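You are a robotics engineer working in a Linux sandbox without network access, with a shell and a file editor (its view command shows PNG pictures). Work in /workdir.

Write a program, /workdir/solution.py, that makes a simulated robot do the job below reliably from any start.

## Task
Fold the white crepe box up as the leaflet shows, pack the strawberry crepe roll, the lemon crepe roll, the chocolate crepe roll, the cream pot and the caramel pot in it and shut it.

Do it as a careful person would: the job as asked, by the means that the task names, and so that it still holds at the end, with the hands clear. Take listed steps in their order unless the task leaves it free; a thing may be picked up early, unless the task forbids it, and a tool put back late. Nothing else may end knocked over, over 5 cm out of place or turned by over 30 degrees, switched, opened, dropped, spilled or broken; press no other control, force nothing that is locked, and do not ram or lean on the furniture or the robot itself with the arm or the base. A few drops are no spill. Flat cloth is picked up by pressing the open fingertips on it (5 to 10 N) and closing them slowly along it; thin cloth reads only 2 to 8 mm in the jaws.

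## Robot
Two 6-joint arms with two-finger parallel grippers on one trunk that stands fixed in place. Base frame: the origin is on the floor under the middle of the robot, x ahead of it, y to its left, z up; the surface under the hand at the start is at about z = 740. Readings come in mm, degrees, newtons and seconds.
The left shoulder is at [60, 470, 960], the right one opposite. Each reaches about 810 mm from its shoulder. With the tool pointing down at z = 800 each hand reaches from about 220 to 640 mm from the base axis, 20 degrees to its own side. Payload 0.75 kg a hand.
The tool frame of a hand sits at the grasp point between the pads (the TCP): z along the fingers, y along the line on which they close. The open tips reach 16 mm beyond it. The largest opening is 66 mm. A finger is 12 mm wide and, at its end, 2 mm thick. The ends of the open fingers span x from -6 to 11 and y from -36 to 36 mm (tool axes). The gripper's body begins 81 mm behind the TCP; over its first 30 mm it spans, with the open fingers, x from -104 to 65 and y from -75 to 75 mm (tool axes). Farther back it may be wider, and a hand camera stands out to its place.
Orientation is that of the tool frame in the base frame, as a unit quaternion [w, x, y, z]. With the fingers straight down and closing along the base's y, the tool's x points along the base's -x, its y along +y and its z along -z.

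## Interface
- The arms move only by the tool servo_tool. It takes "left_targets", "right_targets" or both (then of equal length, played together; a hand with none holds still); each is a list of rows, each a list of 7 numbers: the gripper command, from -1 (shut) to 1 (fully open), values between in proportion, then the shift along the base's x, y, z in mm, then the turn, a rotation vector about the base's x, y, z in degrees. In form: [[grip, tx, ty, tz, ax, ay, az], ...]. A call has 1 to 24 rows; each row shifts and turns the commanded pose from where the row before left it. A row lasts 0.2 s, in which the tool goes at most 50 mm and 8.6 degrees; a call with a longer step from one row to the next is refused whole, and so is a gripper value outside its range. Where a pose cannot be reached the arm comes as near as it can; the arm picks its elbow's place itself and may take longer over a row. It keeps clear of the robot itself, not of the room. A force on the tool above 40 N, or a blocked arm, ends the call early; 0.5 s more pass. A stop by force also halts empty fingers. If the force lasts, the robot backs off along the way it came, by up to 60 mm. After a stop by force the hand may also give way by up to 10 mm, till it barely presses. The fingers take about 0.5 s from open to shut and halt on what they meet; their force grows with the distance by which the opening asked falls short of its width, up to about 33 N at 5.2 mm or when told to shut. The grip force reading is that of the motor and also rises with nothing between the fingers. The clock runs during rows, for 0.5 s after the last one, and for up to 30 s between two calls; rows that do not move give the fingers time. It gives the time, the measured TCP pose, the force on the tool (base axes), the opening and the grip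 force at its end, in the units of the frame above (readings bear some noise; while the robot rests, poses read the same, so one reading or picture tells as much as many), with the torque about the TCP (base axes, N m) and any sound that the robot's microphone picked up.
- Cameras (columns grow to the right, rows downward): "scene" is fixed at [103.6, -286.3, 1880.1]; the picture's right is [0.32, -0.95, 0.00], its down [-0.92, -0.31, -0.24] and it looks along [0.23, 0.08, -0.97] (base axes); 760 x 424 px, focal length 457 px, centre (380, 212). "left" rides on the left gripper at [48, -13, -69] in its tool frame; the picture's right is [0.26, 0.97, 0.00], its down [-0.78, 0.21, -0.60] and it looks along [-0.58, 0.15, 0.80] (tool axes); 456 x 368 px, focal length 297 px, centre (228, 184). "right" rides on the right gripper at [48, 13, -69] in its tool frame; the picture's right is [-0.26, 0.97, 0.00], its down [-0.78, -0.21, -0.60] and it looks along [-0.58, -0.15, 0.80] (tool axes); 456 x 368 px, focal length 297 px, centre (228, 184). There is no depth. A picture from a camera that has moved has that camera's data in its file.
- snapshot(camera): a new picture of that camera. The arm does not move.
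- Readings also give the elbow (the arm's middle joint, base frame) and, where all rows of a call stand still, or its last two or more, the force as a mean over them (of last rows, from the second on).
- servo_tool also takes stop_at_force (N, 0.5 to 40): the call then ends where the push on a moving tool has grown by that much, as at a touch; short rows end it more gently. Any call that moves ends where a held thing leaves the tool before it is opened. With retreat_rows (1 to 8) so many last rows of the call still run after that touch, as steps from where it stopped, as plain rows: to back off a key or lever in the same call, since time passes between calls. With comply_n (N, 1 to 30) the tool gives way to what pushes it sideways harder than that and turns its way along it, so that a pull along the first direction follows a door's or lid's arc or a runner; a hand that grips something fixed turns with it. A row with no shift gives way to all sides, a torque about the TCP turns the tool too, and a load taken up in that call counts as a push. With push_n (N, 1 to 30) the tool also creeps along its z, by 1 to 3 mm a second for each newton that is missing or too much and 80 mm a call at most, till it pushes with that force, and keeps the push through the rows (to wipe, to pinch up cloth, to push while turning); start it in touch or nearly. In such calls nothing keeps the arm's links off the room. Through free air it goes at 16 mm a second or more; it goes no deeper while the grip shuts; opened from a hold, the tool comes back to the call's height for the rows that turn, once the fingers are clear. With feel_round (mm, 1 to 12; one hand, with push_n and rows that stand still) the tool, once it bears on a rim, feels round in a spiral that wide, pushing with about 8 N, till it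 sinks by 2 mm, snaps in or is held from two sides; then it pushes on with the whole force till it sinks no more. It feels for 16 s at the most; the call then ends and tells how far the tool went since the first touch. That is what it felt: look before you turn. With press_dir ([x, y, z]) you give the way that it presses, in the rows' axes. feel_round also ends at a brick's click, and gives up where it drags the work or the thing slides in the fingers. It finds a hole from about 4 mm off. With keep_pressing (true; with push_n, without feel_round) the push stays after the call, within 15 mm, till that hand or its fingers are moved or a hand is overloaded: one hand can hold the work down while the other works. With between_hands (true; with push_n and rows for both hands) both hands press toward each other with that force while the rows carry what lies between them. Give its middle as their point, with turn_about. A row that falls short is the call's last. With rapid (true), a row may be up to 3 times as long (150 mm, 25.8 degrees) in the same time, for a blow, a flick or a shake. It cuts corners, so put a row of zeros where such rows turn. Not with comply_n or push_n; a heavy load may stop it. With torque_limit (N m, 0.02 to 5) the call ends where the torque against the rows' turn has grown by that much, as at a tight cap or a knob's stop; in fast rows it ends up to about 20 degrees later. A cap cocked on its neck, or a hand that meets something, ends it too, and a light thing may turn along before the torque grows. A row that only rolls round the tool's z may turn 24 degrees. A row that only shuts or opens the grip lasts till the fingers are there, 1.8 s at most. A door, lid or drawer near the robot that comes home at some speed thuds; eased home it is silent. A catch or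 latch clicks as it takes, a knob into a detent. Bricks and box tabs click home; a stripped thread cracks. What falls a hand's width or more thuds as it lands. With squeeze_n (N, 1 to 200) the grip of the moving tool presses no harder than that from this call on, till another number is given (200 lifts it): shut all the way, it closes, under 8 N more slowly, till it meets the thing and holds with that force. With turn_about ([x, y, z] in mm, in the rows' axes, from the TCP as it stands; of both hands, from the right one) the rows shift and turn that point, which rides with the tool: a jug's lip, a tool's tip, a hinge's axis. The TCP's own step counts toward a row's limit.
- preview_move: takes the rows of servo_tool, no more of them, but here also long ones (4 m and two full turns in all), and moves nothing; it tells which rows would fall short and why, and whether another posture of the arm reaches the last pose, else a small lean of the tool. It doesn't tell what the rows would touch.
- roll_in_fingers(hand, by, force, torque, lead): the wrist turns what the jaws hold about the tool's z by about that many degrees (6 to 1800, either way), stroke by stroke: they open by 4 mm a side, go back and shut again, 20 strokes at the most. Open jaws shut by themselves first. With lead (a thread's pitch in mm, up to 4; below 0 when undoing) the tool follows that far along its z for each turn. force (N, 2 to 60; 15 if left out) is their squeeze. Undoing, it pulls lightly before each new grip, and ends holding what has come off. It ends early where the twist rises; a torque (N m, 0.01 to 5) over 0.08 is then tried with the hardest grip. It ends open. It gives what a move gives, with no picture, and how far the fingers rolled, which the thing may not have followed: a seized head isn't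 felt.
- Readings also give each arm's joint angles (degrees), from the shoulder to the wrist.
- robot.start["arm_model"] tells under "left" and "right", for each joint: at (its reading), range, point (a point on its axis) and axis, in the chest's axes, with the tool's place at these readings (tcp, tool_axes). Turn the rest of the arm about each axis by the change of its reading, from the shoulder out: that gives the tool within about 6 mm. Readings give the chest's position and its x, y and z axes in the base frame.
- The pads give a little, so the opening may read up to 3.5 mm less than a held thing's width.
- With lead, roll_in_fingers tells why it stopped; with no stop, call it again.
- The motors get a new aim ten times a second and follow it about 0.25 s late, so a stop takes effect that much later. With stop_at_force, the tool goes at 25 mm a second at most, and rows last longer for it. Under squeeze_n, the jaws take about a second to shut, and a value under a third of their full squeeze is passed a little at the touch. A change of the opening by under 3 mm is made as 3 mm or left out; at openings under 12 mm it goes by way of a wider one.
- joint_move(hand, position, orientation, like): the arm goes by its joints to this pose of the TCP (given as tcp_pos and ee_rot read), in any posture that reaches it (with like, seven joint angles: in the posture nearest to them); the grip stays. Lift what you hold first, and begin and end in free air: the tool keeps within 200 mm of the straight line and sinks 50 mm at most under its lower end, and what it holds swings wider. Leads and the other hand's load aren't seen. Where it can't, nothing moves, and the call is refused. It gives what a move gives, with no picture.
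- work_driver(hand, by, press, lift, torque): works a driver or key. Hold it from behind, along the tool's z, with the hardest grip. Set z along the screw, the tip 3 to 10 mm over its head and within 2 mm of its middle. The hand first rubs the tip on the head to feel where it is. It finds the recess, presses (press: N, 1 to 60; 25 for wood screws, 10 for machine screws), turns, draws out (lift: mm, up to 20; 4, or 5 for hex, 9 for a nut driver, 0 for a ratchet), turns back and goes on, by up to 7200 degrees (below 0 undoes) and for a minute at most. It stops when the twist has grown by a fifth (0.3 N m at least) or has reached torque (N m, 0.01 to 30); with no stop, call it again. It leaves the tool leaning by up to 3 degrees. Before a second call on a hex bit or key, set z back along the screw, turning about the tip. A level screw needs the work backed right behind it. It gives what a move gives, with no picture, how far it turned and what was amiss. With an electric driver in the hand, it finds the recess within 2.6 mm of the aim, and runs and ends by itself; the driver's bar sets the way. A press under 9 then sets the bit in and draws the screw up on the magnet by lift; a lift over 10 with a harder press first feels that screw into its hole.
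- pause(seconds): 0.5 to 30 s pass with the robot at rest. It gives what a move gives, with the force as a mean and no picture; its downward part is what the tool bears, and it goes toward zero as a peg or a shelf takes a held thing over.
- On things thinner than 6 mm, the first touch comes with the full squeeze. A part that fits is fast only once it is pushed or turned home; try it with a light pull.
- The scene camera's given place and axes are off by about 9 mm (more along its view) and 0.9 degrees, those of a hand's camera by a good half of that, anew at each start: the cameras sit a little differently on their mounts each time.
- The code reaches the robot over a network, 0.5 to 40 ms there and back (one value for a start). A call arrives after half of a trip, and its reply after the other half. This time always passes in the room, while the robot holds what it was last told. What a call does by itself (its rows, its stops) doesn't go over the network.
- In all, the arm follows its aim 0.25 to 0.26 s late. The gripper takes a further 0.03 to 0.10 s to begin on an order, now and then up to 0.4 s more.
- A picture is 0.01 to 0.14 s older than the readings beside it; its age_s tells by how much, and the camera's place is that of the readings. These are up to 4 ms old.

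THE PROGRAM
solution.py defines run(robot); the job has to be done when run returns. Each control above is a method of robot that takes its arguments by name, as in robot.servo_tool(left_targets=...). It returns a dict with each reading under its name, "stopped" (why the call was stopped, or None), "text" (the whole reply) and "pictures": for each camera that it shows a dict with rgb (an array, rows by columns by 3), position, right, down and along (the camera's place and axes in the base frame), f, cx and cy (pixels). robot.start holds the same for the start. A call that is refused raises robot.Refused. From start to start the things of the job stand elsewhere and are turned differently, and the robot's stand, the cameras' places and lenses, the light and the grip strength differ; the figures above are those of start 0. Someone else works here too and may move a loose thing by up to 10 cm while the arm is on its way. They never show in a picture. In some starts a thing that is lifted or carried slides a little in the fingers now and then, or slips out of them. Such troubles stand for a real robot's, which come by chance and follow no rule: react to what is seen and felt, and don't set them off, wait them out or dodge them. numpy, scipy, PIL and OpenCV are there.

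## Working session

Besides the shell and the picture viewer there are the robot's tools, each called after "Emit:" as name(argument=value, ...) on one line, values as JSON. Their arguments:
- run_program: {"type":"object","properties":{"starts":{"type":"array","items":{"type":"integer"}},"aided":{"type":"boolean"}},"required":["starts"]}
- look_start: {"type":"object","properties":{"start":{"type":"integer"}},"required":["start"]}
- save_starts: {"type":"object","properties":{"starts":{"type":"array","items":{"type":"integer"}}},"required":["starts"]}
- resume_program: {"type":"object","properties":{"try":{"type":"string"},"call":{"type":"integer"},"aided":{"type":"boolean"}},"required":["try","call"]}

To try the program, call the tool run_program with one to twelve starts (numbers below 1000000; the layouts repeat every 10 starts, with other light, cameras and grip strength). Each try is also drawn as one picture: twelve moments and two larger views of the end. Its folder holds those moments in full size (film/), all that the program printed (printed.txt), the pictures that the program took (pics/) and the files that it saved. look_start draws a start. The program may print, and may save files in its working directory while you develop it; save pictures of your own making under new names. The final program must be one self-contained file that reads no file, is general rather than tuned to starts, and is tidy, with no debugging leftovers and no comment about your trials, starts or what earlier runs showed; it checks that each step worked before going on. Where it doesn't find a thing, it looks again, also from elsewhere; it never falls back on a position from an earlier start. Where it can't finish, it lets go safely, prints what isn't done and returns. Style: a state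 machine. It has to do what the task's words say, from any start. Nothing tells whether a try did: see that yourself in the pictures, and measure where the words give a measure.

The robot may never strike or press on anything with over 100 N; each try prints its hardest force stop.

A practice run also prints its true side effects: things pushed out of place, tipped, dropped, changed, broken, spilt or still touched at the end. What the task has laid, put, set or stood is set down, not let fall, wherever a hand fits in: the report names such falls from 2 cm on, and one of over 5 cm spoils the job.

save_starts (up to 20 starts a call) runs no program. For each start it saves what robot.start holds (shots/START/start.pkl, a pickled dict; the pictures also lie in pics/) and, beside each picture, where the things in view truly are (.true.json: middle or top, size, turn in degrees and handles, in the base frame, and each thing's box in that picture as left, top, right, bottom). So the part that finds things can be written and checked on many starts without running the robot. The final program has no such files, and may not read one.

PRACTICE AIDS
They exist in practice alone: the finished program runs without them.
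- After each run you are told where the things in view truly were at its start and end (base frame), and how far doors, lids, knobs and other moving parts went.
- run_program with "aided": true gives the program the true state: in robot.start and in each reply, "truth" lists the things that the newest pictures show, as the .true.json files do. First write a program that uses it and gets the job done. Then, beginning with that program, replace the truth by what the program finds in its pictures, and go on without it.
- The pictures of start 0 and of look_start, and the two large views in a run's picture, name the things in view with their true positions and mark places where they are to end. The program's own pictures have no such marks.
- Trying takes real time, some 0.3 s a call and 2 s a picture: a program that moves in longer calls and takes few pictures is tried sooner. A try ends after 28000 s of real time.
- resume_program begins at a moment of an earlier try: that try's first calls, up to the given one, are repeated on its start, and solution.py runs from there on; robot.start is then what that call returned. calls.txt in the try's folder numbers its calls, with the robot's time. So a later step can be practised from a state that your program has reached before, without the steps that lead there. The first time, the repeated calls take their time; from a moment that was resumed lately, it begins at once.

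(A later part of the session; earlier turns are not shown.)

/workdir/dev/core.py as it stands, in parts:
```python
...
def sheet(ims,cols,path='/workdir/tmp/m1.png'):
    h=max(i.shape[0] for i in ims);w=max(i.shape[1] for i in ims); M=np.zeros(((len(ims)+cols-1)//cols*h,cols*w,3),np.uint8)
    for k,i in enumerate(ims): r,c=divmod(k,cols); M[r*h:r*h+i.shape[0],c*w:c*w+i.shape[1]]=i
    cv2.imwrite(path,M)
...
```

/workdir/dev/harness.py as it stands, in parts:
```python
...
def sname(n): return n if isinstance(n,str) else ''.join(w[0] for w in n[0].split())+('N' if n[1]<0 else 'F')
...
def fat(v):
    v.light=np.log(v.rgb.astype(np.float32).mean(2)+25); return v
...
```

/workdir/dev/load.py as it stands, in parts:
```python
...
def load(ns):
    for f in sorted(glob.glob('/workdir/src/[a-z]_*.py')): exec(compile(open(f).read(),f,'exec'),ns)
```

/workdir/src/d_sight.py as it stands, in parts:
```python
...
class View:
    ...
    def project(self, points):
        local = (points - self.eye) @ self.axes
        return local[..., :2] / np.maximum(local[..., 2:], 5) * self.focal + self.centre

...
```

```bash
cd /workdir; cat src/h_lid.py src/j_job.py dev/harness.py dev/core.py tmp/sum.sh tmp/lg.py
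```

```text
# --------------------------------------------------------------------------------------- lid

LID_HINGE, LID_LENGTH = -159.8, 202.8


def share(total, lever):
    """How the back wall's and the lid's creases share a bend, under a push this far up the lid."""
    lids = np.linspace(0, 90, 181)
    backs = np.minimum(90, (1 + 53.3 * cos(lids) / lever) * (lids + 21.4) - 21.4)
    backs = np.minimum(backs, 2.5 * lids)
    lid = np.interp(total, backs + lids, lids)
    return {'back': total - lid, 'lid': lid}


class Closer(Folder):
    """Raising and shutting the lid."""

    def hold_rim(self):
        """Pin the box down by the top of its front wall, with the left hand out of the lid's way."""
        arm = self.left
        at = lambda height: way(self.box.at(0, 104.5, 57.5 + height), self.box.axes @ leaning(arm, 0, 42, EY), grip=0)
        self.robot.swing({arm: at(70)})
        self.look(arm, shift=3)
        self.robot.move({arm: at(10)}, speed=15)
        self.robot.settle(arm)
        self.bear_down(arm, at(0), most=26)
        self.note(arm, [], 'rim')

    def lift_lid(self, total=74):
        """Take the lid up by a wing, so that it stays clear of the table."""
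        robot, arm, wing = self.robot, self.right, ('wing', NEAR)

        def at(angle, back=0.0, grip=None):
            box = self.box.folded(share(angle, 135))
            hinge, ahead = box.hinge(wing), box.hinge('lid').out
            axes = tool_axes(-hinge.out * cos(35) - ahead * sin(35), -hinge.up)
            return way(hinge.origin + ahead * 35 + hinge.out * 24 - axes[:, 2] * back, axes, grip=grip)

        start = self.box['back'] + self.box['lid']
        robot.swing({arm: at(start, 80, 40)})
        self.look(arm, shift=3)
        robot.move({arm: at(start, 0, 40)}, speed=15)
        robot.settle(arm)
        robot.move({arm: at(start, grip=0)}, hold=5, squeeze_n=8)
        self.note(arm, LID, 'gripped')
        for a, b in ((start, 30), (30, 55), (55, total)):
            robot.move({arm: [at(angle) for angle in np.linspace(a, b, 7)[1:]]}, holding=True)
            self.note(arm, LID, 'lifted %d' % b)
        kept = {name: lasting(bend) for name, bend in share(total, 135).items()}
        rest = sum(kept.values())
        robot.move({arm: [at(angle) for angle in np.linspace(total, rest, 12)[1:]]}, holding=True)
        robot.move({arm: at(rest, grip=40)}, hold=1, squeeze_n=200)
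        robot.move({arm: at(rest, 80)})
        self.box = self.box.folded(kept)
        self.note(arm, LID, 'let go')

    def push_lid(self, total=150):
        """Push the lid over from behind, low down so that the back wall leads and the wings go in."""
        robot, arm = self.robot, self.right
        start = self.box['back'] + self.box['lid']

        def at(angle, off=0.0):
            lever = np.interp(angle, (50, 65, 80, 95), (188, 135, 90, 60))
            box = self.box.folded(share(angle, lever) if angle > start else {})
            axes = box.axes @ leaning(arm, 0, np.interp(angle, (90, 150), (55, 40)), EY)
            return way(box.point('lid', -20, LID_HINGE - lever, -CARD / 2 - 1 - off), axes, grip=0)

        under = at(start, 18)
        outside = under._replace(p=under.p - 70 * self.box.axes[:, 1] + 20 * EZ)
        robot.swing({arm: outside._replace(p=outside.p + 110 * EZ)})
        robot.move({arm: [outside, under]}, speed=18)
        robot.settle(arm)
        self.note(arm, LID, 'under')
        for a, b in ((start + 5, 60), (60, 95), (95, 120), (120, 135), (135, total)):
            robot.move({arm: [at(angle) for angle in np.linspace(a, b, 7)]}, speed=12)
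            self.note(arm, LID, 'pushed %d' % b)
        self.box['back'], self.box['lid'] = 90, total - 90

    def brace_back(self):
        """Stand one right fingertip on the table, with the other behind the top of the back wall."""
        robot, arm, box = self.robot, self.right, self.box
        axes = box.axes @ leaning(arm, 0, 45, EY)
        at = lambda off, height: way(box.at(-20, -113.5 - off, 45 + height), axes, finger_tip(1, 62), 62)
        now = arm.aimed()
        robot.move({arm: [now._replace(p=now.p - now.R[:, 2] * 45), at(25, 60), at(3, 10)]}, speed=18)
        robot.settle(arm)
        self.bear_down(arm, at(0, 0), most=26)
        self.note(arm, LID, 'braced')

    def tuck_flap(self):
        """With one left finger on the lid and one on its flap, steer the flap in behind the front wall."""
        robot, arm = self.robot, self.left
        ahead = self.box.axes[:, 1]

        def at(total, flap, radius, height=0.0, push=ZERO):
            box = self.box.folded({'back': 87, 'lid': total - 87, 'flap': flap})
            top = box.point('lid', 0, LID_HINGE - 175, -CARD / 2)
            face = box.point('flap', 0, LID_HINGE - LID_LENGTH - radius, -CARD / 2)
            closing, opening = unit(face - top), norm(face - top)
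            return way(top + EZ * height, tool_axes(-EZ + closing * closing[2], closing), finger_tip(-1, opening), opening, push)

        start = min(self.box['flap'], 60) - 12
        now = arm.aimed()
        robot.move({arm: [now._replace(p=now.p + 10 * EZ), now._replace(p=now.p + 70 * ahead + 40 * EZ),
                          at(163, start, 34, 110)._replace(p=at(163, start, 34, 110).p + 40 * ahead), at(163, start, 34, 75)]})
        robot.settle(arm)
        self.note(arm, LID, 'over')
        robot.move({arm: at(163, start, 34)}, speed=10)
        self.note(arm, LID, 'on')
        self.brace_back()
        for a, b in ((start, 80), (80, 112)):
            robot.move({arm: [at(163, flap, np.interp(flap, (start, 112), (34, 28)), push=-ahead * max(0, flap - 60) / 14)
                              for flap in np.linspace(a, b, 7)[1:]]}, speed=4, spin=3)
            self.note(arm, LID, 'flap %d' % b)
        robot.move({arm: [at(total, 110, 28, push=-3.5 * ahead) for total in np.linspace(163, 171.5, 5)[1:]]}, speed=5)
        self.note(arm, LID, 'down')
        robot.move({arm: [at(171.5, flap, 28) for flap in np.linspace(110, 45, 8)[1:]]}, speed=5)
        self.note(arm, LID, 'released')
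        robot.move({arm: [at(total, 25, 30, push=-4 * EZ) for total in (173, 176, 179)]}, speed=5)
        self.note(arm, LID, 'pressed')
        robot.move({arm: at(181, 25, 30, push=-10 * EZ)}, speed=2.5, hold=2)
        self.note(arm, LID, 'home')
        self.rise(arm, self.right, by=50)
        self.note(arm, LID, 'off')


LID = ['back', 'lid', 'flap', ('wing', NEAR), ('wing', FAR)]
# --------------------------------------------------------------------------------------- job

class Job(Closer):
    """The state machine.  Each state does one piece of work, checks it and names the next state."""

    def survey(self):
        self.park()
        scene = self.find_blank()
        if cos(self.box.pose[5]) < 0:
            self.robot.mirror()
            scene = self.find_blank()
        self.box.pose[5] = wrap(self.box.pose[5])
        self.calibrate(scene)
        return 'make_room'

    def make_room(self):
        self.clear_way(list(WORK_POSES))
        return 'far_side'

    def raise_wall(self, name, pose, along, bend, seconds, enough):
        """Take a wall one stage further up.  Gives whether it stands."""
        if self.box[name] < enough:
            self.shift_box(pose, 22 if self.box[name] > 5 else 14)
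            if self.box[name] < (22 if name == 'inner' else 27):
                self.pinch(self.left, name, along)
            else:
                self.crease(self.left, name, along, bend, seconds)
        return self.box[name] >= enough

    def far_side(self):
        return 'near_side' if self.raise_wall(('side', FAR), 'far', -72, 141, [20], 72) else 'far_side'

    def near_side(self):
        return 'inner_wall' if self.raise_wall(('side', NEAR), 'near', 72, 142, [20], 72) else 'near_side'

    def inner_wall(self):
        return 'ears' if self.raise_wall('inner', 'near', -18, 140, [2], 55) else 'inner_wall'

    def ears(self):
        for side in (NEAR, FAR):
            if min(self.box[name, side] for name in ('front ear', 'back ear')) < 65:
                self.shift_box('front')
                self.fold_ears(side)
                return 'ears'
        return 'front_wall'

    def front_wall(self):
        self.shift_box('front', 20)
        self.robot.clicks = 0
        self.roll_front()
        self.fork()
        self.seat_tabs()
        self.look(self.left, unsure={'front': (30, 92)})
        if self.box['front'] < 83:
            raise Trouble('the front wall has not latched')
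        return 'lid_edges'

    def lid_edges(self):
        for name, along, bend, enough in ((('wing', NEAR), -30, 170, 87), (('wing', FAR), 30, 170, 87), ('flap', 0, 125, 55)):
            if self.box[name] < enough:
                self.shift_box('lid', 22 if self.box['wing', NEAR] > 5 else 14)
                self.park(self.left)
                if self.box[name] < 30:
                    self.pinch(self.right, name, along)
                else:
                    self.hem(self.right, name, along, bend)
                return 'lid_edges'
        return 'packing'

    def packing(self):
        self.take_stock()
        for item in self.items:
            if not self.in_box(item):
                self.pack(item)
                return 'packing'
        return 'shutting'

    def shutting(self):
        self.shift_box('lid', 22)
        self.hold_rim()
        self.lift_lid()
        self.park(self.right)
        self.look('scene', unsure={'back': (0, 30), 'lid': (0, 25)})
        self.push_lid()
        self.tuck_flap()
        self.park()
        self.robot.wait(5)
        self.look('scene')
        return 'done'

    def run(self, state='survey'):
        visits, troubles = Counter(), Counter()
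        while state != 'done':
            visits[state] += 1
            try:
                if visits[state] > 30:
                    break
                state = self.step(state)
            except Trouble as trouble:
                print(f'{state}: {trouble}')
                troubles[state] += 1
                self.let_go()
                self.find_box()
                if troubles[state] > 2:
                    break
        if state != 'done':
            print(f'Not done: stopped at {state}.')

    def step(self, state):
        return getattr(self, state)()
from core import *
import core,os,traceback,re
SHORT={'box':'base','front wall':'front','back wall':'back','lid':'lid','lid flap':'flap','inner wall':'inner'}
class Link:
    def __init__(s,robot): s.r=robot; s.n=0; s.start=robot.start; s.truth={}; s.fresh=set(); s.when=-1; s.note(robot.start)
    def note(s,rep):
        if 'truth' in rep:
            new={t['name'].replace('white crepe box ','').replace('white crepe ',''):t for t in rep['truth']}; s.truth.update(new)
            s.fresh=set(new)|(s.fresh if rep.get('t')==s.when else set()); s.when=rep.get('t')
        s.last=rep
        extra=[l for l in rep.get('text','').split('\n') if l and not l.startswith(('t:','left_','right_','chest','left joints','right joints','truth','picture','Picture','stops so far'))]
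        return extra
    def __getattr__(s,name):
        f=getattr(s.r,name)
        def g(**kw):
            rep=f(**kw); s.n+=1; extra=s.note(rep)
            if extra and name!='snapshot': print('!!',s.n,[e[:160] for e in extra])
            return rep
        return g
def tname(name,mirrored=False):
    if isinstance(name,str): return {'front':'front wall','rim':'wall top','inner':'inner wall','back':'back wall','flap':'lid flap'}.get(name,name)
    return ('right ' if (name[1]==NEAR)!=mirrored else 'left ')+{'wing':'lid wing'}.get(name[0],name[0])
def sname(n): return n if isinstance(n,str) else ''.join(w[0] for w in n[0].split())+('N' if n[1]<0 else 'F')
def true(job,name):
    T=job.robot.link.truth; k=tname(name,job.robot.mirrored)
    return T.get(k,{}).get('now',np.nan)
def report(job,tag=''):
    L=job.robot.link; b=job.box; T=L.truth.get('box',{})
    s=' '.join(f'{sname(n)}={b[n]:.0f}/{true(job,n):.0f}' for n in NAMES[1:] if abs(b[n])>1 or abs(true(job,n))>1)
    print(f'[{L.n} t{job.robot.time:.0f}]',tag,'box',b.pose[[0,1,5]],T.get('centre'),T.get('yaw'),T.get('tilt') or '',s)
def felt(arm):
    q=arm.aim; d=q+arm.lag(q,arm.bearable(q,arm.push))-(arm.read+arm.offset)-arm.lag(q,ZERO)
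    A=np.column_stack([arm.lag(q,e)-arm.lag(q,ZERO) for e in np.eye(3)]); w=1/(PLAY+.05)
    return np.linalg.lstsq(A*w[:,None],d*w,rcond=None)[0]
def show(job,arm,tag='',point=TIP,*names):
    a=arm.aimed(); print(f'[{job.robot.link.n}]',tag,arm.name[0],'at',arm.place(point),'err',arm.place(point)-a.p-a.R@point,'F',arm.force,'ex',felt(arm),'op',arm.opening,*[f'{sname(n)}={true(job,n)}' for n in names])
def save(job,name):
    L=job.robot.link; job.robot.link=None; pickle.dump((L.n,L.truth,job),open(f'st_{name}.pkl','wb')); job.robot.link=L; print('SAVED',name,'call',L.n)
def restore(robot,run,name):
    n,truth,job=pickle.load(open(f'/workdir/runs/{run}/st_{name}.pkl','rb')); L=Link(robot); L.n=n; L.truth={**truth,**L.truth}; job.robot.link=L
    job.__class__=core.Job; job.robot.__dict__.setdefault("clicks",0)
    return job
def adopt(robot,run,name,call):
    job=restore(robot,run,name); r=job.robot; r.link.n=call; r.take(robot.start)
    for a in r.arms: r.restart(a); a.sense[:]=0; a.grip=a.opening
    T=r.link.truth; b=job.box
    for n in NAMES[1:]:
        if np.isfinite(true(job,n)): b[n]=true(job,n)
    c=T['box']['centre']; b.pose[:2]=c[0],c[1]*r.flip()[1]; b.pose[5]=wrap((T['box']['yaw']+180)*r.flip()[1]+(180 if r.mirrored else 0))
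    return job
def truebox(job):
    r=job.robot; T=r.link.truth; b=job.box.folded({})
    for n in NAMES[1:]:
        if np.isfinite(true(job,n)): b[n]=true(job,n)
    c=T['box']['centre']; b.pose[:2]=c[0],c[1]*r.flip()[1]; b.pose[5]=wrap((T['box']['yaw']+180)*r.flip()[1]+(180 if r.mirrored else 0))
    return b
def verbose(job):
    def note(arm,name,tag):
        _note(job,arm,name,tag); T=job.robot.link.truth['box']; print('       box',T.get('centre'),T.get('tilt'),T.get('yaw'))
    Cell.note=lambda self,*a: note(*a)
ASSIST=[True]
_update=Cell.update
def update(self,views,**k):
    prior=self.box.folded({}); L=self.robot.link; n=L.n; T=L.truth; err=None
    try: _update(self,views,**k)
    except Trouble as e: err=e
    if 'box' in T: pickle.dump(dict(views=[slim(v) for v in views],prior=prior,args=k,truth=truebox(self),post=self.box.folded({}),fresh=L.fresh),open(f'look_{n:04d}.pkl','wb'))
    sheet([draw(v,self.box) for v in views],len(views),f'look_{n:04d}.jpg')
    report(self,'look '+' '.join('%s%d:%.2f'%((v.arm.name if v.arm else 's')[0],len(s),s.mean() if len(s) else 0) for v in views for s in [v.support(self.box)]))
    if err: raise err
    if ASSIST[0] and 'box' in T:
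        t=truebox(self)
        for nm in NAMES[1:]:
            if tname(nm,self.robot.mirrored) in L.fresh and abs(t[nm]-self.box[nm])>8:
                print('ASSIST',sname(nm),round(self.box[nm]),t[nm]); self.box[nm]=t[nm]
    return views
Cell.update=update
def slim(v):
    import copy
    v=copy.copy(v); v.light=None; return v
def fat(v):
    v.light=np.log(v.rgb.astype(np.float32).mean(2)+25); return v
_step=core.Job.step
def step(self,state):
    L=self.robot.link; self.state=state
    keep=(self.chart,self.bare,self.overhead,self.clutter); self.chart=self.bare=self.overhead=self.clutter=None
    self.robot.link=None; pickle.dump((L.n,L.truth,self),open(f'st_{L.n}.pkl','wb')); self.robot.link=L
    self.chart,self.bare,self.overhead,self.clutter=keep
    print(f'== {state} call {L.n} t {self.robot.time:.0f}')
    try: return _step(self,state)
    except Trouble as e:
        print('TROUBLE',L.n,' < '.join(f.name for f in traceback.extract_tb(e.__traceback__)[:1:-1])); report(self); raise
core.Job.step=step
def resume(robot,run,call):
    j=restore(robot,run,call); j.run(j.state); final(j)
def final(j):
    L=j.robot.link; j.robot.picture('scene'); report(j,'END')
    print('ITEMS',[(k.split()[0],t['centre'],t.get('tilt')) for k,t in L.truth.items() if k.endswith(('roll','pot'))])
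def startno(): return int(re.search(r'start(\d+)',os.getcwd()).group(1))
def experiment(f):
    def run(robot):
        out=sys.stdout; sys.stdout=open('log.txt','w',buffering=1)
        try: f(robot)
        except Exception:
            print(traceback.format_exc()[-900:]); print('ABORTED',file=out)
        sys.stdout=out
    return run
def _note(self,arm,name,tag): show(self,arm,tag,TIP,*(name if isinstance(name,list) else [name]))
Cell.note=_note
Job=core.Job
import sys; sys.path.insert(0,'/workdir/dev')
import load as _l; _l.load(globals())
import pickle,time
np.set_printoptions(precision=1,suppress=True,linewidth=200)
def draw(view,box,scale=1):
    im=cv2.resize(view.rgb[:,:,::-1],None,fx=scale,fy=scale,interpolation=cv2.INTER_CUBIC if scale>1 else cv2.INTER_AREA)
    for u in view.outline(box)[2]: cv2.circle(im,tuple(np.round((u+.5)*scale*4-2).astype(int)),3,(0,0,255),-1,cv2.LINE_AA,2)
    return im
def sheet(ims,cols,path='/workdir/tmp/m1.png'):
    h=max(i.shape[0] for i in ims);w=max(i.shape[1] for i in ims); M=np.zeros(((len(ims)+cols-1)//cols*h,cols*w,3),np.uint8)
    for k,i in enumerate(ims): r,c=divmod(k,cols); M[r*h:r*h+i.shape[0],c*w:c*w+i.shape[1]]=i
    cv2.imwrite(path,M)
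class Fake:
    def __init__(s,start): s.start=start; s.pictures=start['pictures']
    def snapshot(s,camera): return {'pictures':s.pictures}
def cloud(parts):
    out=[]
    for solid,o,A in parts:
        c=solid.corners; P=np.vstack([c]+[(c[i]*(1-t)+c[k]*t)[None] for i in range(len(c)) for k in range(i) for t in (.25,.5,.75)])
        out.append(P@A.T+o)
    return np.vstack(out)
def gap(pa,pb):
    ca,cb=cloud(pa),cloud(pb)
    return min(min(s.distance((cb-o)@A).min() for s,o,A in pa),min(s.distance((ca-o)@A).min() for s,o,A in pb))
#!/bin/bash
# summary of the newest run (or run $1)
N=${1:-$(ls -d /workdir/runs/* | xargs -n1 basename | cut -d_ -f1 | sort -n | tail -1)}
for R in /workdir/runs/${N}_*; do echo "## $(basename $R)"; python3 - $R <<'P'
import sys,re,itertools
L=open(sys.argv[1]+'/log.txt').read().split('\n')
st=[l.split() for l in L if l.startswith('== ')]
print(' '.join(f'{k}x{len(g)}@{g[0][3]}' for k,g in ((k,list(g)) for k,g in itertools.groupby(st,key=lambda s:s[1]))))
for i,l in enumerate(L):
    if l.startswith('TROUBLE'): print('  ',l[8:70],'|',L[i+2][:110])
    if l.startswith(('Not done','Traceback')) or 'Error' in l: print('  ',l[:150])
    if '] END' in l: print('  ',l[:260])
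A=[l[7:] for l in L if l.startswith('ASSIST')]
if A: print('   assist',len(A),'; '.join(A)[:200])
P
done
import sys,re
# lg.py run from to [regex]
run,a,b=sys.argv[1],int(sys.argv[2]),int(sys.argv[3]); pat=sys.argv[4] if len(sys.argv)>4 else '.'; keep=sys.argv[5].split(',') if len(sys.argv)>5 else None
n=0
for l in open(f'/workdir/runs/{run}/log.txt'):
    m=re.match(r'\[(\d+)|== \w+ call (\d+)',l)
    if m: n=int(m[1] or m[2])
    if a<=n<=b and re.search(pat,l):
        l=re.sub(r'ex \[[^]]*\]','',l.rstrip()); l=re.sub(r', 74\d\.0\]',']',l); l=re.sub(r'\.0\b','',l)
        if keep is not None: l=re.sub(r' (\w+)=\S+',lambda m:m[0] if m[1] in keep else '',l)
        l=re.sub(r'(?<=\d\d)\.\d?(?=[ \]])','',l)
        print(re.sub(r'\[ ','[',re.sub(r' +',' ',l))[:200])
```

```bash
cd /workdir; cat src/f_pack.py
```

```text
# ----------------------------------------------------------------------------------- packing

PAD = TIP - vec(0, 0, 6)        # the point between the pads that is brought to an item's middle
GENTLE = 3.5                    # the squeeze for soft things
CLEAR_X = 480.0                 # up to here nothing tall stands on the table
WORK_POSES = {'far': (365, 140), 'near': (405, 125), 'front': (368, 0), 'lid': (400, -15)}

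Grasp = namedtuple('Grasp', 'cost arm heading along across')
Grasp.__doc__ = """A way to hold an item: the hand's turn from the item's length, and its leans."""


def grasp_way(grasp, item, place, yaw):
    axes = turn(EZ * (yaw + grasp.heading)) @ turn(EY * grasp.along) @ turn(EX * grasp.across) @ DOWN
    return way(place + EZ * abs(grasp.across) / 4, axes, PAD, min(OPEN, item.width + 24))


def viewpoint(target):
    """The Way from which the hand's camera has a good view of what it is about to take."""
    return Way(target.p + target.R @ vec(40, 0, -105), target.R, OPEN)


def drawn_in(target):
    """The same Way, but no farther out than where the table is clear of tall things."""
    return target._replace(p=np.minimum(target.p, vec(CLEAR_X, np.inf, np.inf)))


class Packer(Cell):
    """Finding, carrying and packing the rolls and pots."""

    def __init__(self, link):
        super().__init__(link)
        self.items = make_items()
        self.slots = {}
        self.chart = self.bare = self.overhead = self.clutter = None

    def sight(self, arm, item, middle, half=150):
        """Look for an item round a place with a hand's camera."""
        return Chart(self.view(arm), middle, (half, half), 2).find(item)

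    def seek(self, item):
        """Look for an item with the hands' cameras, from over the box and from all along the table."""
        for x, y in (self.box.pose[:2], (420, 250), (420, -250), (350, 480), (350, -480), (560, 430), (560, -430)):
            arm = self.left if y > 0 else self.right
            self.robot.swing({arm: Way(vec(x - 110, y + 40 * arm.side, TABLE + 220), leaning(arm, 0, 10, EY), OPEN)})
            found = self.sight(arm, item, vec(x, y, TABLE + 12), 260)
            self.park(arm)
            if found:
                return found
        raise Trouble(f'the {item.name} is not to be seen')

    def take_stock(self):
        """Find the box, the items, the bare table and what else stands on it."""
        self.overhead = self.find_box()
        chart = Chart(self.overhead, vec(540, 0, TABLE + 12), (360, 720), 3)
        for item in self.items:
            item.place, item.yaw = chart.find(item) or self.seek(item)
        self.chart = Chart(self.overhead, vec(540, 0, TABLE), (360, 720), 3)
        self.bare = self.chart.bare(np.array([(x, y, 0) for x in range(340, 560, 30) for y in range(-480, 481, 30)]))
        points = self.chart.points
        known = self.bare | (points[..., 0] < CLEAR_X + 60) | (self.off_blank(points, [self.box.pose]) < 20)
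        for item in self.items:
            known |= self.off_item(points, item) < 25
        known = cv2.morphologyEx(known.astype(np.uint8), cv2.MORPH_CLOSE, np.ones((9, 9)))
        self.clutter = np.clip(1 - cv2.distanceTransform(known, cv2.DIST_L2, 3) * chart.step / 25, 0, 1)

    @staticmethod
    def off_blank(points, poses):
        """How far these points lie outside the flat blank at any of these poses."""
        distances = []
        for pose in poses:
            local = (points - pose[:3]) @ turn(pose[5] * EZ)
            distances.append(np.maximum(np.abs(local[..., 0]) - 155, np.abs(local[..., 1] + 93.5) - 313.5))
        return np.min(distances, 0)

    @staticmethod
    def off_item(points, item):
        gaps = points[..., None, :2] - item.spine(item.place, item.yaw)[:, :2]
        return np.linalg.norm(gaps, axis=-1).min(-1) - item.width / 2

    def work_pose(self, name):
        return vec(*WORK_POSES[name], TABLE + CARD / 2, 0, 0, 0)

    def sweep(self, names):
        """The poses that the box passes on its way to these work poses."""
        stops = [self.box.pose] + [self.work_pose(name) for name in names]
        return [a + (b - a) * t for a, b in zip(stops, stops[1:]) for t in np.linspace(0, 1, 5)]

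    def in_box(self, item):
        local = (item.spine(item.place, item.yaw) - self.box.pose[:3]) @ self.box.axes
        return bool(np.abs(local[:, :2]).max() + item.width / 2 < 97)

    def obstacles(self, item):
        """Points on the tops of the box and of the other items."""
        points = [shift + np.linspace(a, b, 14) @ R.T for name, (shift, R) in self.box.frames().items()
                  for a, b in zip(PANELS[name].outline, np.roll(PANELS[name].outline, 1, 0))]
        ring = np.array([(cos(angle), sin(angle), 0) for angle in range(0, 360, 30)])
        for other in self.items:
            if other is not item:
                points += [point + 9 * EZ + ring * (other.width / 2 - 2) for point in other.spine(other.place, other.yaw)]
        points = np.vstack(points)
        return points[points[:, 2] > TABLE + 8]

    def crowding(self, arm, target, obstacles):
        """How near the hand comes to other things at a Way: 0 if they are far, infinite if it can't go there."""
        q = arm.reach(target)
        if q is None:
            return np.inf
        parts = arm.solids(q, target.grip)[:-2]
        gap = min(solid.distance((obstacles - origin) @ axes).min() for solid, origin, axes in parts)
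        corners = np.vstack([origin + solid.corners @ axes.T for solid, origin, axes in parts[:len(BODY)]])
        if gap < 2 or corners[:, 2].min() < TABLE + 15:
            return np.inf
        behind = self.overhead.ground(self.overhead.project(corners), TABLE)
        low = corners[:, 2] < TABLE + 220
        return max(0, 10 - gap) / 4 + max(0, 38 - q[2]) / 10 + (q[5] / 170) ** 2 + .7 * np.sum(self.chart.at(self.clutter, behind) * low)

    def grasps(self, item, skews, obstacles):
        """The ways to take an item where it lies, best first."""
        headings = [(heading, 0) for heading in range(0, 360, 20)] if item.round else [
            (flip + skew, skew) for flip in (0, 180) for skew in skews]
        found = []
        for arm in self.robot.arms:
            for (heading, skew), along, across in product(headings, range(-40, 41, 10), (0,) if item.round else (0, -10, 10)):
                grasp = Grasp((along / 25) ** 2 + (across / 10) ** 2 + (skew / 15) ** 2, arm, heading, along, across)
                target = grasp_way(grasp, item, item.place, item.yaw)
                if all(arm.reach(pose) is not None for pose in (target, viewpoint(target), drawn_in(viewpoint(target)))):
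                    found.append(grasp._replace(cost=grasp.cost + self.crowding(arm, target, obstacles)))
        return sorted((grasp for grasp in found if grasp.cost < np.inf), key=lambda grasp: grasp.cost)

    @staticmethod
    def route(start, end, obstacles):
        """Ways from one to the other that keep a held item just clear of what is below it."""
        bends = np.array([start.p, drawn_in(start).p, drawn_in(end).p, end.p])
        marks = np.r_[0, np.cumsum(np.linalg.norm(np.diff(bends, axis=0), axis=1) + 1e-3)]
        swing, path = turn_vector(end.R @ start.R.T), []
        for t in np.linspace(0, 1, int(marks[-1] / 40) + 3):
            p = vec(*(np.interp(t * marks[-1], marks, column) for column in bends.T))
            below = obstacles[np.linalg.norm(obstacles[:, :2] - p[:2], axis=1) < 140, 2]
            p[2] = start.p[2] + below.max(initial=TABLE + 8) + 12 - TABLE
            path.append(Way(p, turn(swing * t) @ start.R))
        return path

    def plan(self, item, goals, skews=(0,)):
        """The best grasp, and the turn of the hand's heading, for bringing an item to one of these (cost, place, yaw)."""
        obstacles, best = self.obstacles(item), (np.inf, None)
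        for grasp in self.grasps(item, skews, obstacles)[:60]:
            start = grasp_way(grasp, item, item.place, item.yaw)
            for cost, place, yaw in goals:
                for heading in range(0, 360, 30 if item.round else 180):
                    if grasp.cost + cost >= best[0]:
                        continue
                    end = grasp_way(grasp._replace(heading=heading), item, place, yaw)._replace(grip=item.width + 10)
                    total = grasp.cost + cost + self.crowding(grasp.arm, end, obstacles)
                    if total < best[0] and grasp.arm.follows([start, *self.route(start, end, obstacles), end]):
                        best = (total, (grasp, heading, place, yaw))
        return best[1]

    def pick(self, item, grasp):
        """Look at an item from near by and close the fingers on it."""
        robot, arm = self.robot, grasp.arm
        above = viewpoint(grasp_way(grasp, item, item.place, item.yaw))
        robot.swing({arm: drawn_in(above)})
        robot.move({arm: above})
        found = self.sight(arm, item, item.place)
        if not found or norm(found[0] - item.place) > 25 or abs(sin(found[1] - item.yaw)) > .25:
            raise Trouble(f'the {item.name} is no longer where it was')
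        item.place, item.yaw = found[0], item.yaw + wrap(2 * (found[1] - item.yaw)) / 2
        target = grasp_way(grasp, item, item.place, item.yaw)
        robot.move({arm: target._replace(p=target.p - 32 * target.R[:, 2])})
        robot.settle(arm, within=1.2)
        robot.move({arm: target}, speed=7)
        robot.settle(arm, within=1.5)
        self.note(arm, [], 'round %s %s' % (item.name, item.place))
        robot.set_grip(arm, 0, 6, squeeze_n=GENTLE)
        self.note(arm, [], 'held %s' % robot.link.last[robot.outer(arm.name) + '_grasp_force'])
        if not item.width - 9 < arm.opening < item.width + 9:
            raise Trouble(f'the fingers have missed the {item.name}')

    def carry(self, item, grasp, heading, place, yaw):
        """Take an item to a place and set it down there."""
        robot, arm = self.robot, grasp.arm
        self.pick(item, grasp)
        obstacles, held = self.obstacles(item), arm.opening
        end = grasp_way(grasp._replace(heading=heading), item, place + 1.5 * EZ, yaw)._replace(grip=None)
        path = self.route(arm.aimed(), end, obstacles)
        try:
            robot.move({arm: path[0]}, speed=10, holding=True)
            robot.move({arm: path[1:]}, speed=20, holding=True)
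            found = self.sight(arm, item, arm.place(PAD), 90)
            self.note(arm, [], 'over %s' % (found and found[0] - arm.place(PAD),))
            if arm.opening < held - 6:
                raise Slipped(f'the {item.name} has left the fingers')
            robot.move({arm: end._replace(p=end.p + 26 * EZ)}, speed=12, holding=True)
            robot.settle(arm, within=1.2)
            robot.move({arm: end}, speed=6, holding=True)
        except Slipped:
            raise
        robot.set_grip(arm, held + 11, 3, squeeze_n=200)
        self.note(arm, [], 'set down')
        above = viewpoint(end)
        robot.move({arm: [end._replace(p=end.p + 70 * EZ), drawn_in(above._replace(p=above.p + 20 * EZ))]}, speed=18)
        item.place, item.yaw = place, yaw

    def set_aside(self, item, poses):
        """Move an item to a bare spot within easy reach, out of the way of the box at these poses."""
        room = cv2.distanceTransform(self.bare.astype(np.uint8), cv2.DIST_L2, 3) * self.chart.step
        goals = []
        for x, y, yaw in product(range(300, 661, 20), range(-640, 641, 20), (0,) if item.round else (0, 30, 60, 90, 120, 150)):
            place = vec(x, y, TABLE + 12)
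            spine = item.spine(place, yaw)
            free = self.chart.at(room, spine).min() - item.width / 2
            if free > 6:
                free = min(free, self.off_blank(spine, poses).min() - item.width / 2 - 28)
            if free > 6:
                far = max(0, norm(place[:2] - vec(60, 470 * np.sign(y))) - 480)
                goals.append((norm(place - item.place) / 200 + far / 25 + max(0, 22 - free) / 6, place, yaw))
        plan = self.plan(item, sorted(goals, key=lambda goal: goal[0])[:25], (0, -15, 15, -30, 30))
        if not plan:
            raise Trouble(f'there is no way to move the {item.name} aside')
        self.carry(item, *plan)

    def clear_way(self, names):
        """Move aside what lies where the box is to be worked on."""
        for _ in range(2 * len(self.items)):
            self.take_stock()
            poses = self.sweep(names)
            room = {item: self.off_blank(item.spine(item.place, item.yaw), poses[1:]).min() - item.width / 2
                    for item in self.items if not self.in_box(item)}
            if min(room.values(), default=np.inf) > 20:
                return
            self.set_aside(min(room, key=room.get), poses)
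        raise Trouble('the table round the box does not get clear')

    def shift_box(self, name, within=14):
        """Have the box at one of its work poses, with a clear table round it."""
        goal = self.work_pose(name)
        for _ in range(4):
            if norm(self.box.pose[:2] - goal[:2]) < within and abs(self.box.pose[5]) < within / 3:
                return
            self.clear_way([name])
            self.drag(goal)
        raise Trouble('the box does not slide into place')

    def slot(self, item):
        """An item's place in the box: the rolls side by side, the pots in a row at their ends."""
        if not self.slots:
            side = np.sign(sum(other.place[1] for other in self.items if other.round)) or 1
            rows = [(x, -26 * side) for x in (50, 0, -50)] + [(x, 64 * side) for x in (31, -31)]
            self.slots = dict(zip(self.items, rows))
        x, y = self.slots[item]
        return self.box.at(x, y - 1.5, CARD + 12), self.box.pose[5] + 90

    def pack(self, item):
        plan = self.plan(item, [(0, *self.slot(item))])
        if plan and plan[0].cost < 6:
            self.carry(item, *plan)
        else:
            self.set_aside(item, [self.box.pose])
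```

```bash
cd /workdir; cat > tmp/v0.py <<'E'
import sys; sys.path.insert(0,'/workdir/dev')
from harness import *
import glob
for run in sorted(glob.glob('runs/101_*')):
    fs=sorted(glob.glob(run+'/look_*.pkl')); print(run,len(fs), Counter(''.join((v.arm.name if v.arm else 's')[0] for v in pickle.load(open(f,'rb'))['views']) for f in fs))
fs=sorted(glob.glob('runs/101_start3/look_*.pkl'))
for f in fs:
    d=pickle.load(open(f,'rb')); t=d['truth']; p=d['post']
    print(f[-8:-4],''.join((v.arm.name if v.arm else 's')[0] for v in d['views']),(p.pose-t.pose)[[0,1,5]],' '.join(f'{sname(n)}={p[n]:.0f}/{t[n]:.0f}' for n in d['args'].get('unsure',{})),end=' | ')
E
python3 tmp/v0.py; ls runs/101_start3 | grep -v look_ | grep -v st_ | head; ls runs/101_start3/pics | wc -l
```

```text
runs/101_start0 56 Counter({'l': 33, 's': 11, 'lr': 9, 'r': 3})
runs/101_start1 67 Counter({'l': 21, 'r': 21, 's': 17, 'lr': 8})
runs/101_start2 42 Counter({'l': 22, 's': 12, 'lr': 8})
runs/101_start3 96 Counter({'r': 38, 'l': 31, 's': 15, 'lr': 12})
runs/101_start5 48 Counter({'l': 27, 's': 12, 'lr': 8, 'r': 1})
runs/101_start8 52 Counter({'l': 28, 's': 12, 'lr': 9, 'r': 3})
0032 s [ 2.6 -1.4 -0.1]  | 0050 s [ 2.5 -1.3 -0.1]  | 0067 s [ 2.6 -1.4 -0.1]  | 0089 s [ 2.6 -1.4 -0.1]  | 0091 s [ 2.6 -1.3 -0.1]  | 0093 l [ 2.6 -1.3 -0.1]  | 0104 lr [ 2.9 -2.6 -0. ]  | 0106 l [ 2.8 -3.4 -0.1]  | 0122 l [ 2.6 -2.5  0.2] sF=2/0 | 0141 l [ 1.9 -3.  -0.1] sF=1/0 | 0143 s [ 2.  -1.7 -0.3]  | 0145 l [ 2.  -1.7 -0.3]  | 0155 lr [ 2.3 -2.6  0.3]  | 0157 l [ 2.8 -3.   0.1]  | 0176 l [ 2.8 -3.4  0.4] sF=16/14 | 0190 l [ 3.4 -2.   0.2] sF=30/29 | 0192 l [ 3.1 -1.8  0.3]  | 0204 l [ 4.4 -1.7 -0.5] sF=86/84 | 0206 s [ 2.9 -1.7 -0.5]  | 0208 l [ 2.9 -1.7 -0.5]  | 0220 lr [ 4.  -1.8 -0. ]  | 0222 l [ 2.5 -1.4 -0.3]  |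 0241 l [ 2.3 -1.2 -0.2] sN=20/20 | 0254 l [ 1.2 -0.9 -0.2] sN=34/33 | 0256 l [ 1.4 -1.3 -0.2]  | 0268 l [ 0.3 -1.1  0.4] sN=87/84 | 0270 l [ 4.7 -0.7  0.4]  | 0289 l [ 5.4 -1.8  0.6] inner=20/22 | 0302 l [ 5.3 -1.2  0.4] inner=35/35 | 0304 s [ 3.4 -1.6  0.4]  | 0306 l [ 3.4 -1.6  0.4]  | 0316 lr [ 2.7 -1.6 -0.2]  | 0318 l [ 3.2 -1.1 -0.4]  | 0331 l [ 5.  -0.9  0.1] inner=70/68 | 0333 s [ 4.  -1.4 -0.1]  | 0335 l [ 4.  -1.4 -0.1]  | 0346 lr [ 2.9 -1.7  0.7]  | 0349 lr [ 1.6 -3.3  0.4]  | 0362 lr [ 1.9 -0.7  0.1] feN=79/83 beN=84/86 | 0365 lr [ 6.1 -0.3 -0.3]  | 0377 lr [ 3.3 -1.5  0.3] feF=85/85 beF=84/84 | 0385 l [ 3.  -1.2  0.9]  | 0392 l [ 4.3 -0.8  1.3] front=37/36 | 0404 r [2.7 1.5 0.5]  | 0437 l [-8.8  2.4 -9.5] front=95/52 | 0446 s [ 0.9 -0.2 -0.3]  | 0448 s [ 0.8 -0.3 -0.3]  | 0451 l [ 1.2 -3.5 -0.5]  | 0461 lr [ 2.7 -1.   0.3]  | 0469 l [3.7 0.7 0.5]  | 0482 r [-0.3 -2.3  0.5]  | 0493 l [ 0.1 -1.4  1.3] front=96/90 | 0496 s [ 0.1 -1.6  0.4]  | 0498 l [-0.8 -0.7  0.2]  | 0508 lr [ 0.9 -8.9  1. ]  | 0511 r [ 3.7 -2.9 -0. ]  | 0529 r [-11.3   2.2  -1.4] wN=8/22 | 0539 r [-8.1 -2.3 -5.7] wN=37/14 | 0549 r [-9.7 -3.7 -4. ] wN=4/12 | 0563 r [-9.6 -1.4 -3.2] wN=5/11 | 0577 r [-8.4 -2.2 -3. ] wN=2/10 | 0591 r [-7.  -3.8 -3.4] wN=-1/9 | 0602 r [-6.3 -2.  -3.2] wN=1/9 | 0613 r [-6.2 -4.5 -4.3] wN=6/9 | 0627 r [-6.1 -4.7 -4. ] wN=11/9 | 0638 r [ -8.9 -14.7  -5. ] wN=15/9 | 0649 r [ -8.4 -17.1  -6.3] wN=23/9 | 0661 r [ -9.2 -22.3  -7.8] wN=3/9 | 0675 r [-10.4 -27.7  -9.7] wN=5/9 | 0691 r [ -9.9 -29.3 -10.1] wN=3/9 | 0705 r [ -8.8 -29.9 -10.3] wN=3/9 | 0717 r [-10.  -34.1 -10. ] wN=3/9 | 0719 s [ 5.8 -2.4 -0. ]  | 0721 l [ 6.6 -1.9 -0.2]  | 0730 lr [  1.1 -10.5   1.2]  | 0733 r [ 2.3 -1.9  0.4]  | 0743 s [-11.1  -3.1   2.3]  | 0746 r [-16.4  -2.1   3.6]  | 0764 r [-16.3   1.6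   0.2] wN=31/29 | 0767 r [-10.1   2.5  -2.4]  | 0778 s [-0.6 -1.4  0.6]  | 0781 r [-0.5 -1.3  0.8]  | 0791 r [ 3.3  1.1 -0.2] wN=83/86 | 0794 r [ 3.6 -0.5  0.2]  | 0803 r [ 4.1 -0.1 -0.2] wN=90/96 | 0806 r [ 4.  -0.4  0.4]  | 0822 r [ 4.  -0.9 -0. ] wF=5/0 | 0842 r [ 5.  -1.4  0.2] wF=7/2 | 0862 r [ 4.8 -0.5  0. ] wF=7/3 | 0877 r [3.7 3.3 0.8] wF=8/15 | 0892 r [4.4 4.4 0.4] wF=6/15 | 0907 r [ 4.2  4.6 -0.5] wF=25/31 | 0922 r [ 4.1  0.3 -0.1] wF=23/23 | 0937 r [3.5 0.9 0. ] wF=37/39 | 0940 r [3.8 0.5 0. ]  | 0950 r [3.8 2.2 0.4] wF=90/89 | calls.txt
film
film.png
log.txt
pics
printed.txt
solution.py
266
```

```bash
cd /workdir; cat > tmp/v1.py <<'E'
import sys; sys.path.insert(0,'/workdir/dev')
from harness import *
ims=[]
for run,n in (('3',176),('3',268),('3',377),('3',437),('3',493),('3',529),('3',791),('3',822),('3',877)):
    d=pickle.load(open(f'runs/101_start{run}/look_{n:04d}.pkl','rb')); v=fat(d['views'][0])
    ims.append(v.rgb[:,:,::-1])
sheet(ims,3)
E
python3 tmp/v1.py
```

```text
(no output)
```

View /workdir/tmp/m1.png

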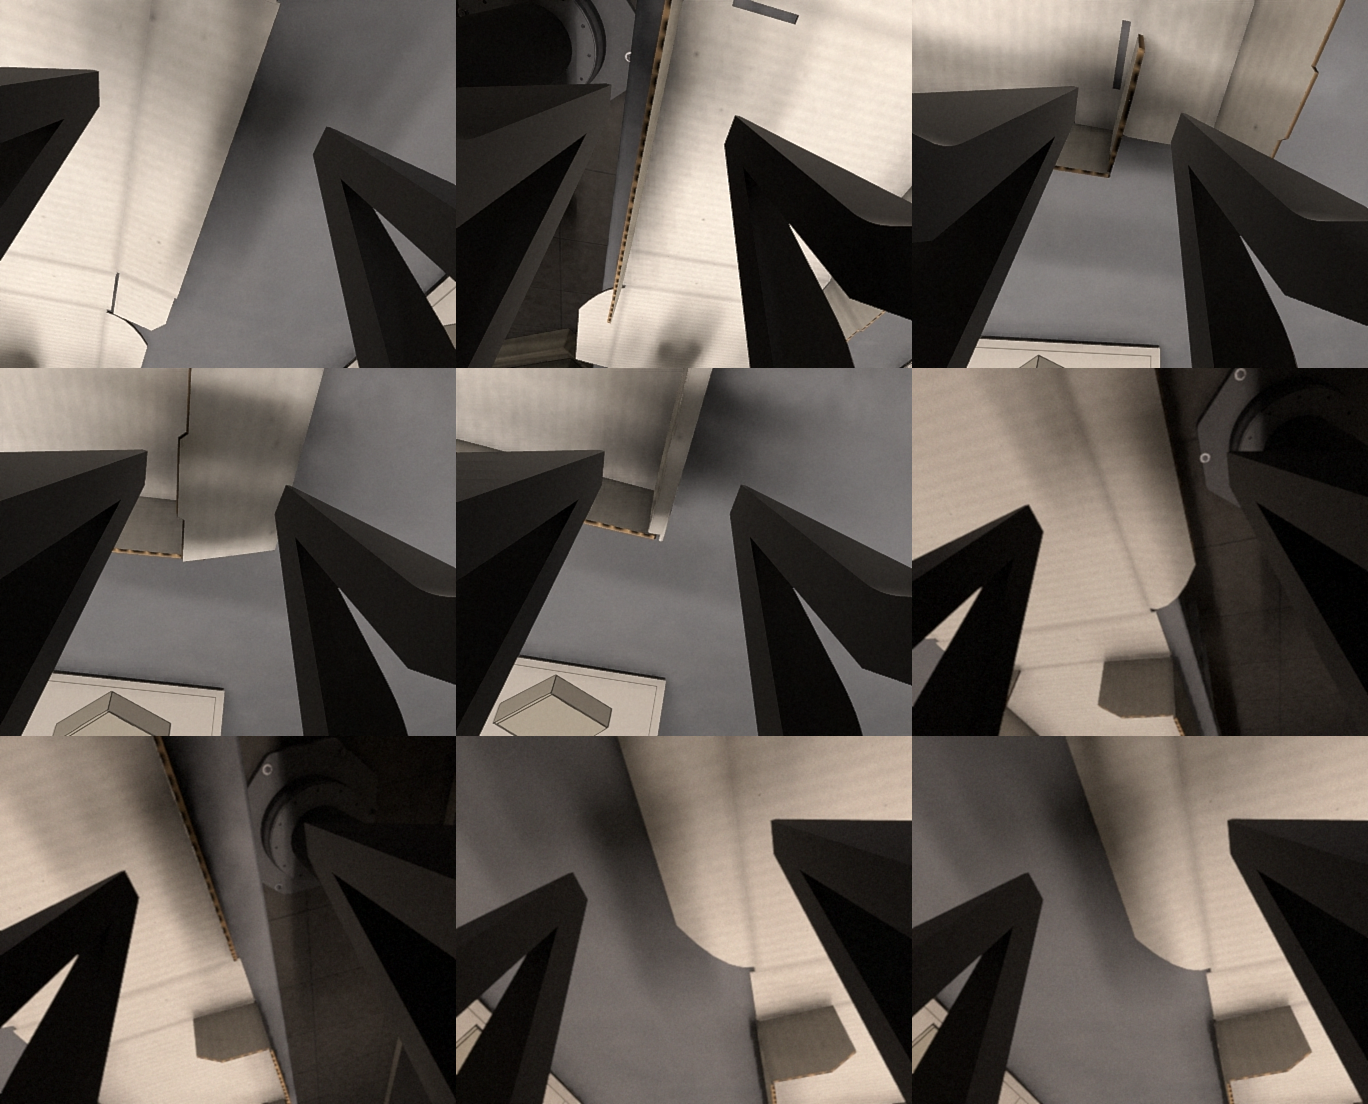

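```bash
cd /workdir; cat > tmp/v1.py <<'E'
import sys; sys.path.insert(0,'/workdir/dev')
from harness import *
ims=[]
for run,n in (('3',333),('3',446),('3',743),('3',778)):
    d=pickle.load(open(f'runs/101_start{run}/look_{n:04d}.pkl','rb')); v=fat(d['views'][0])
    c=v.project(d['truth'].at(0,-100)).astype(int); 
    im=v.rgb[max(0,c[1]-90):c[1]+90,c[0]-130:c[0]+130,::-1]
    ims.append(cv2.resize(im,None,fx=2.6,fy=2.6,interpolation=cv2.INTER_CUBIC))
sheet(ims,2)
E
python3 tmp/v1.py
```

```text
(no output)
```

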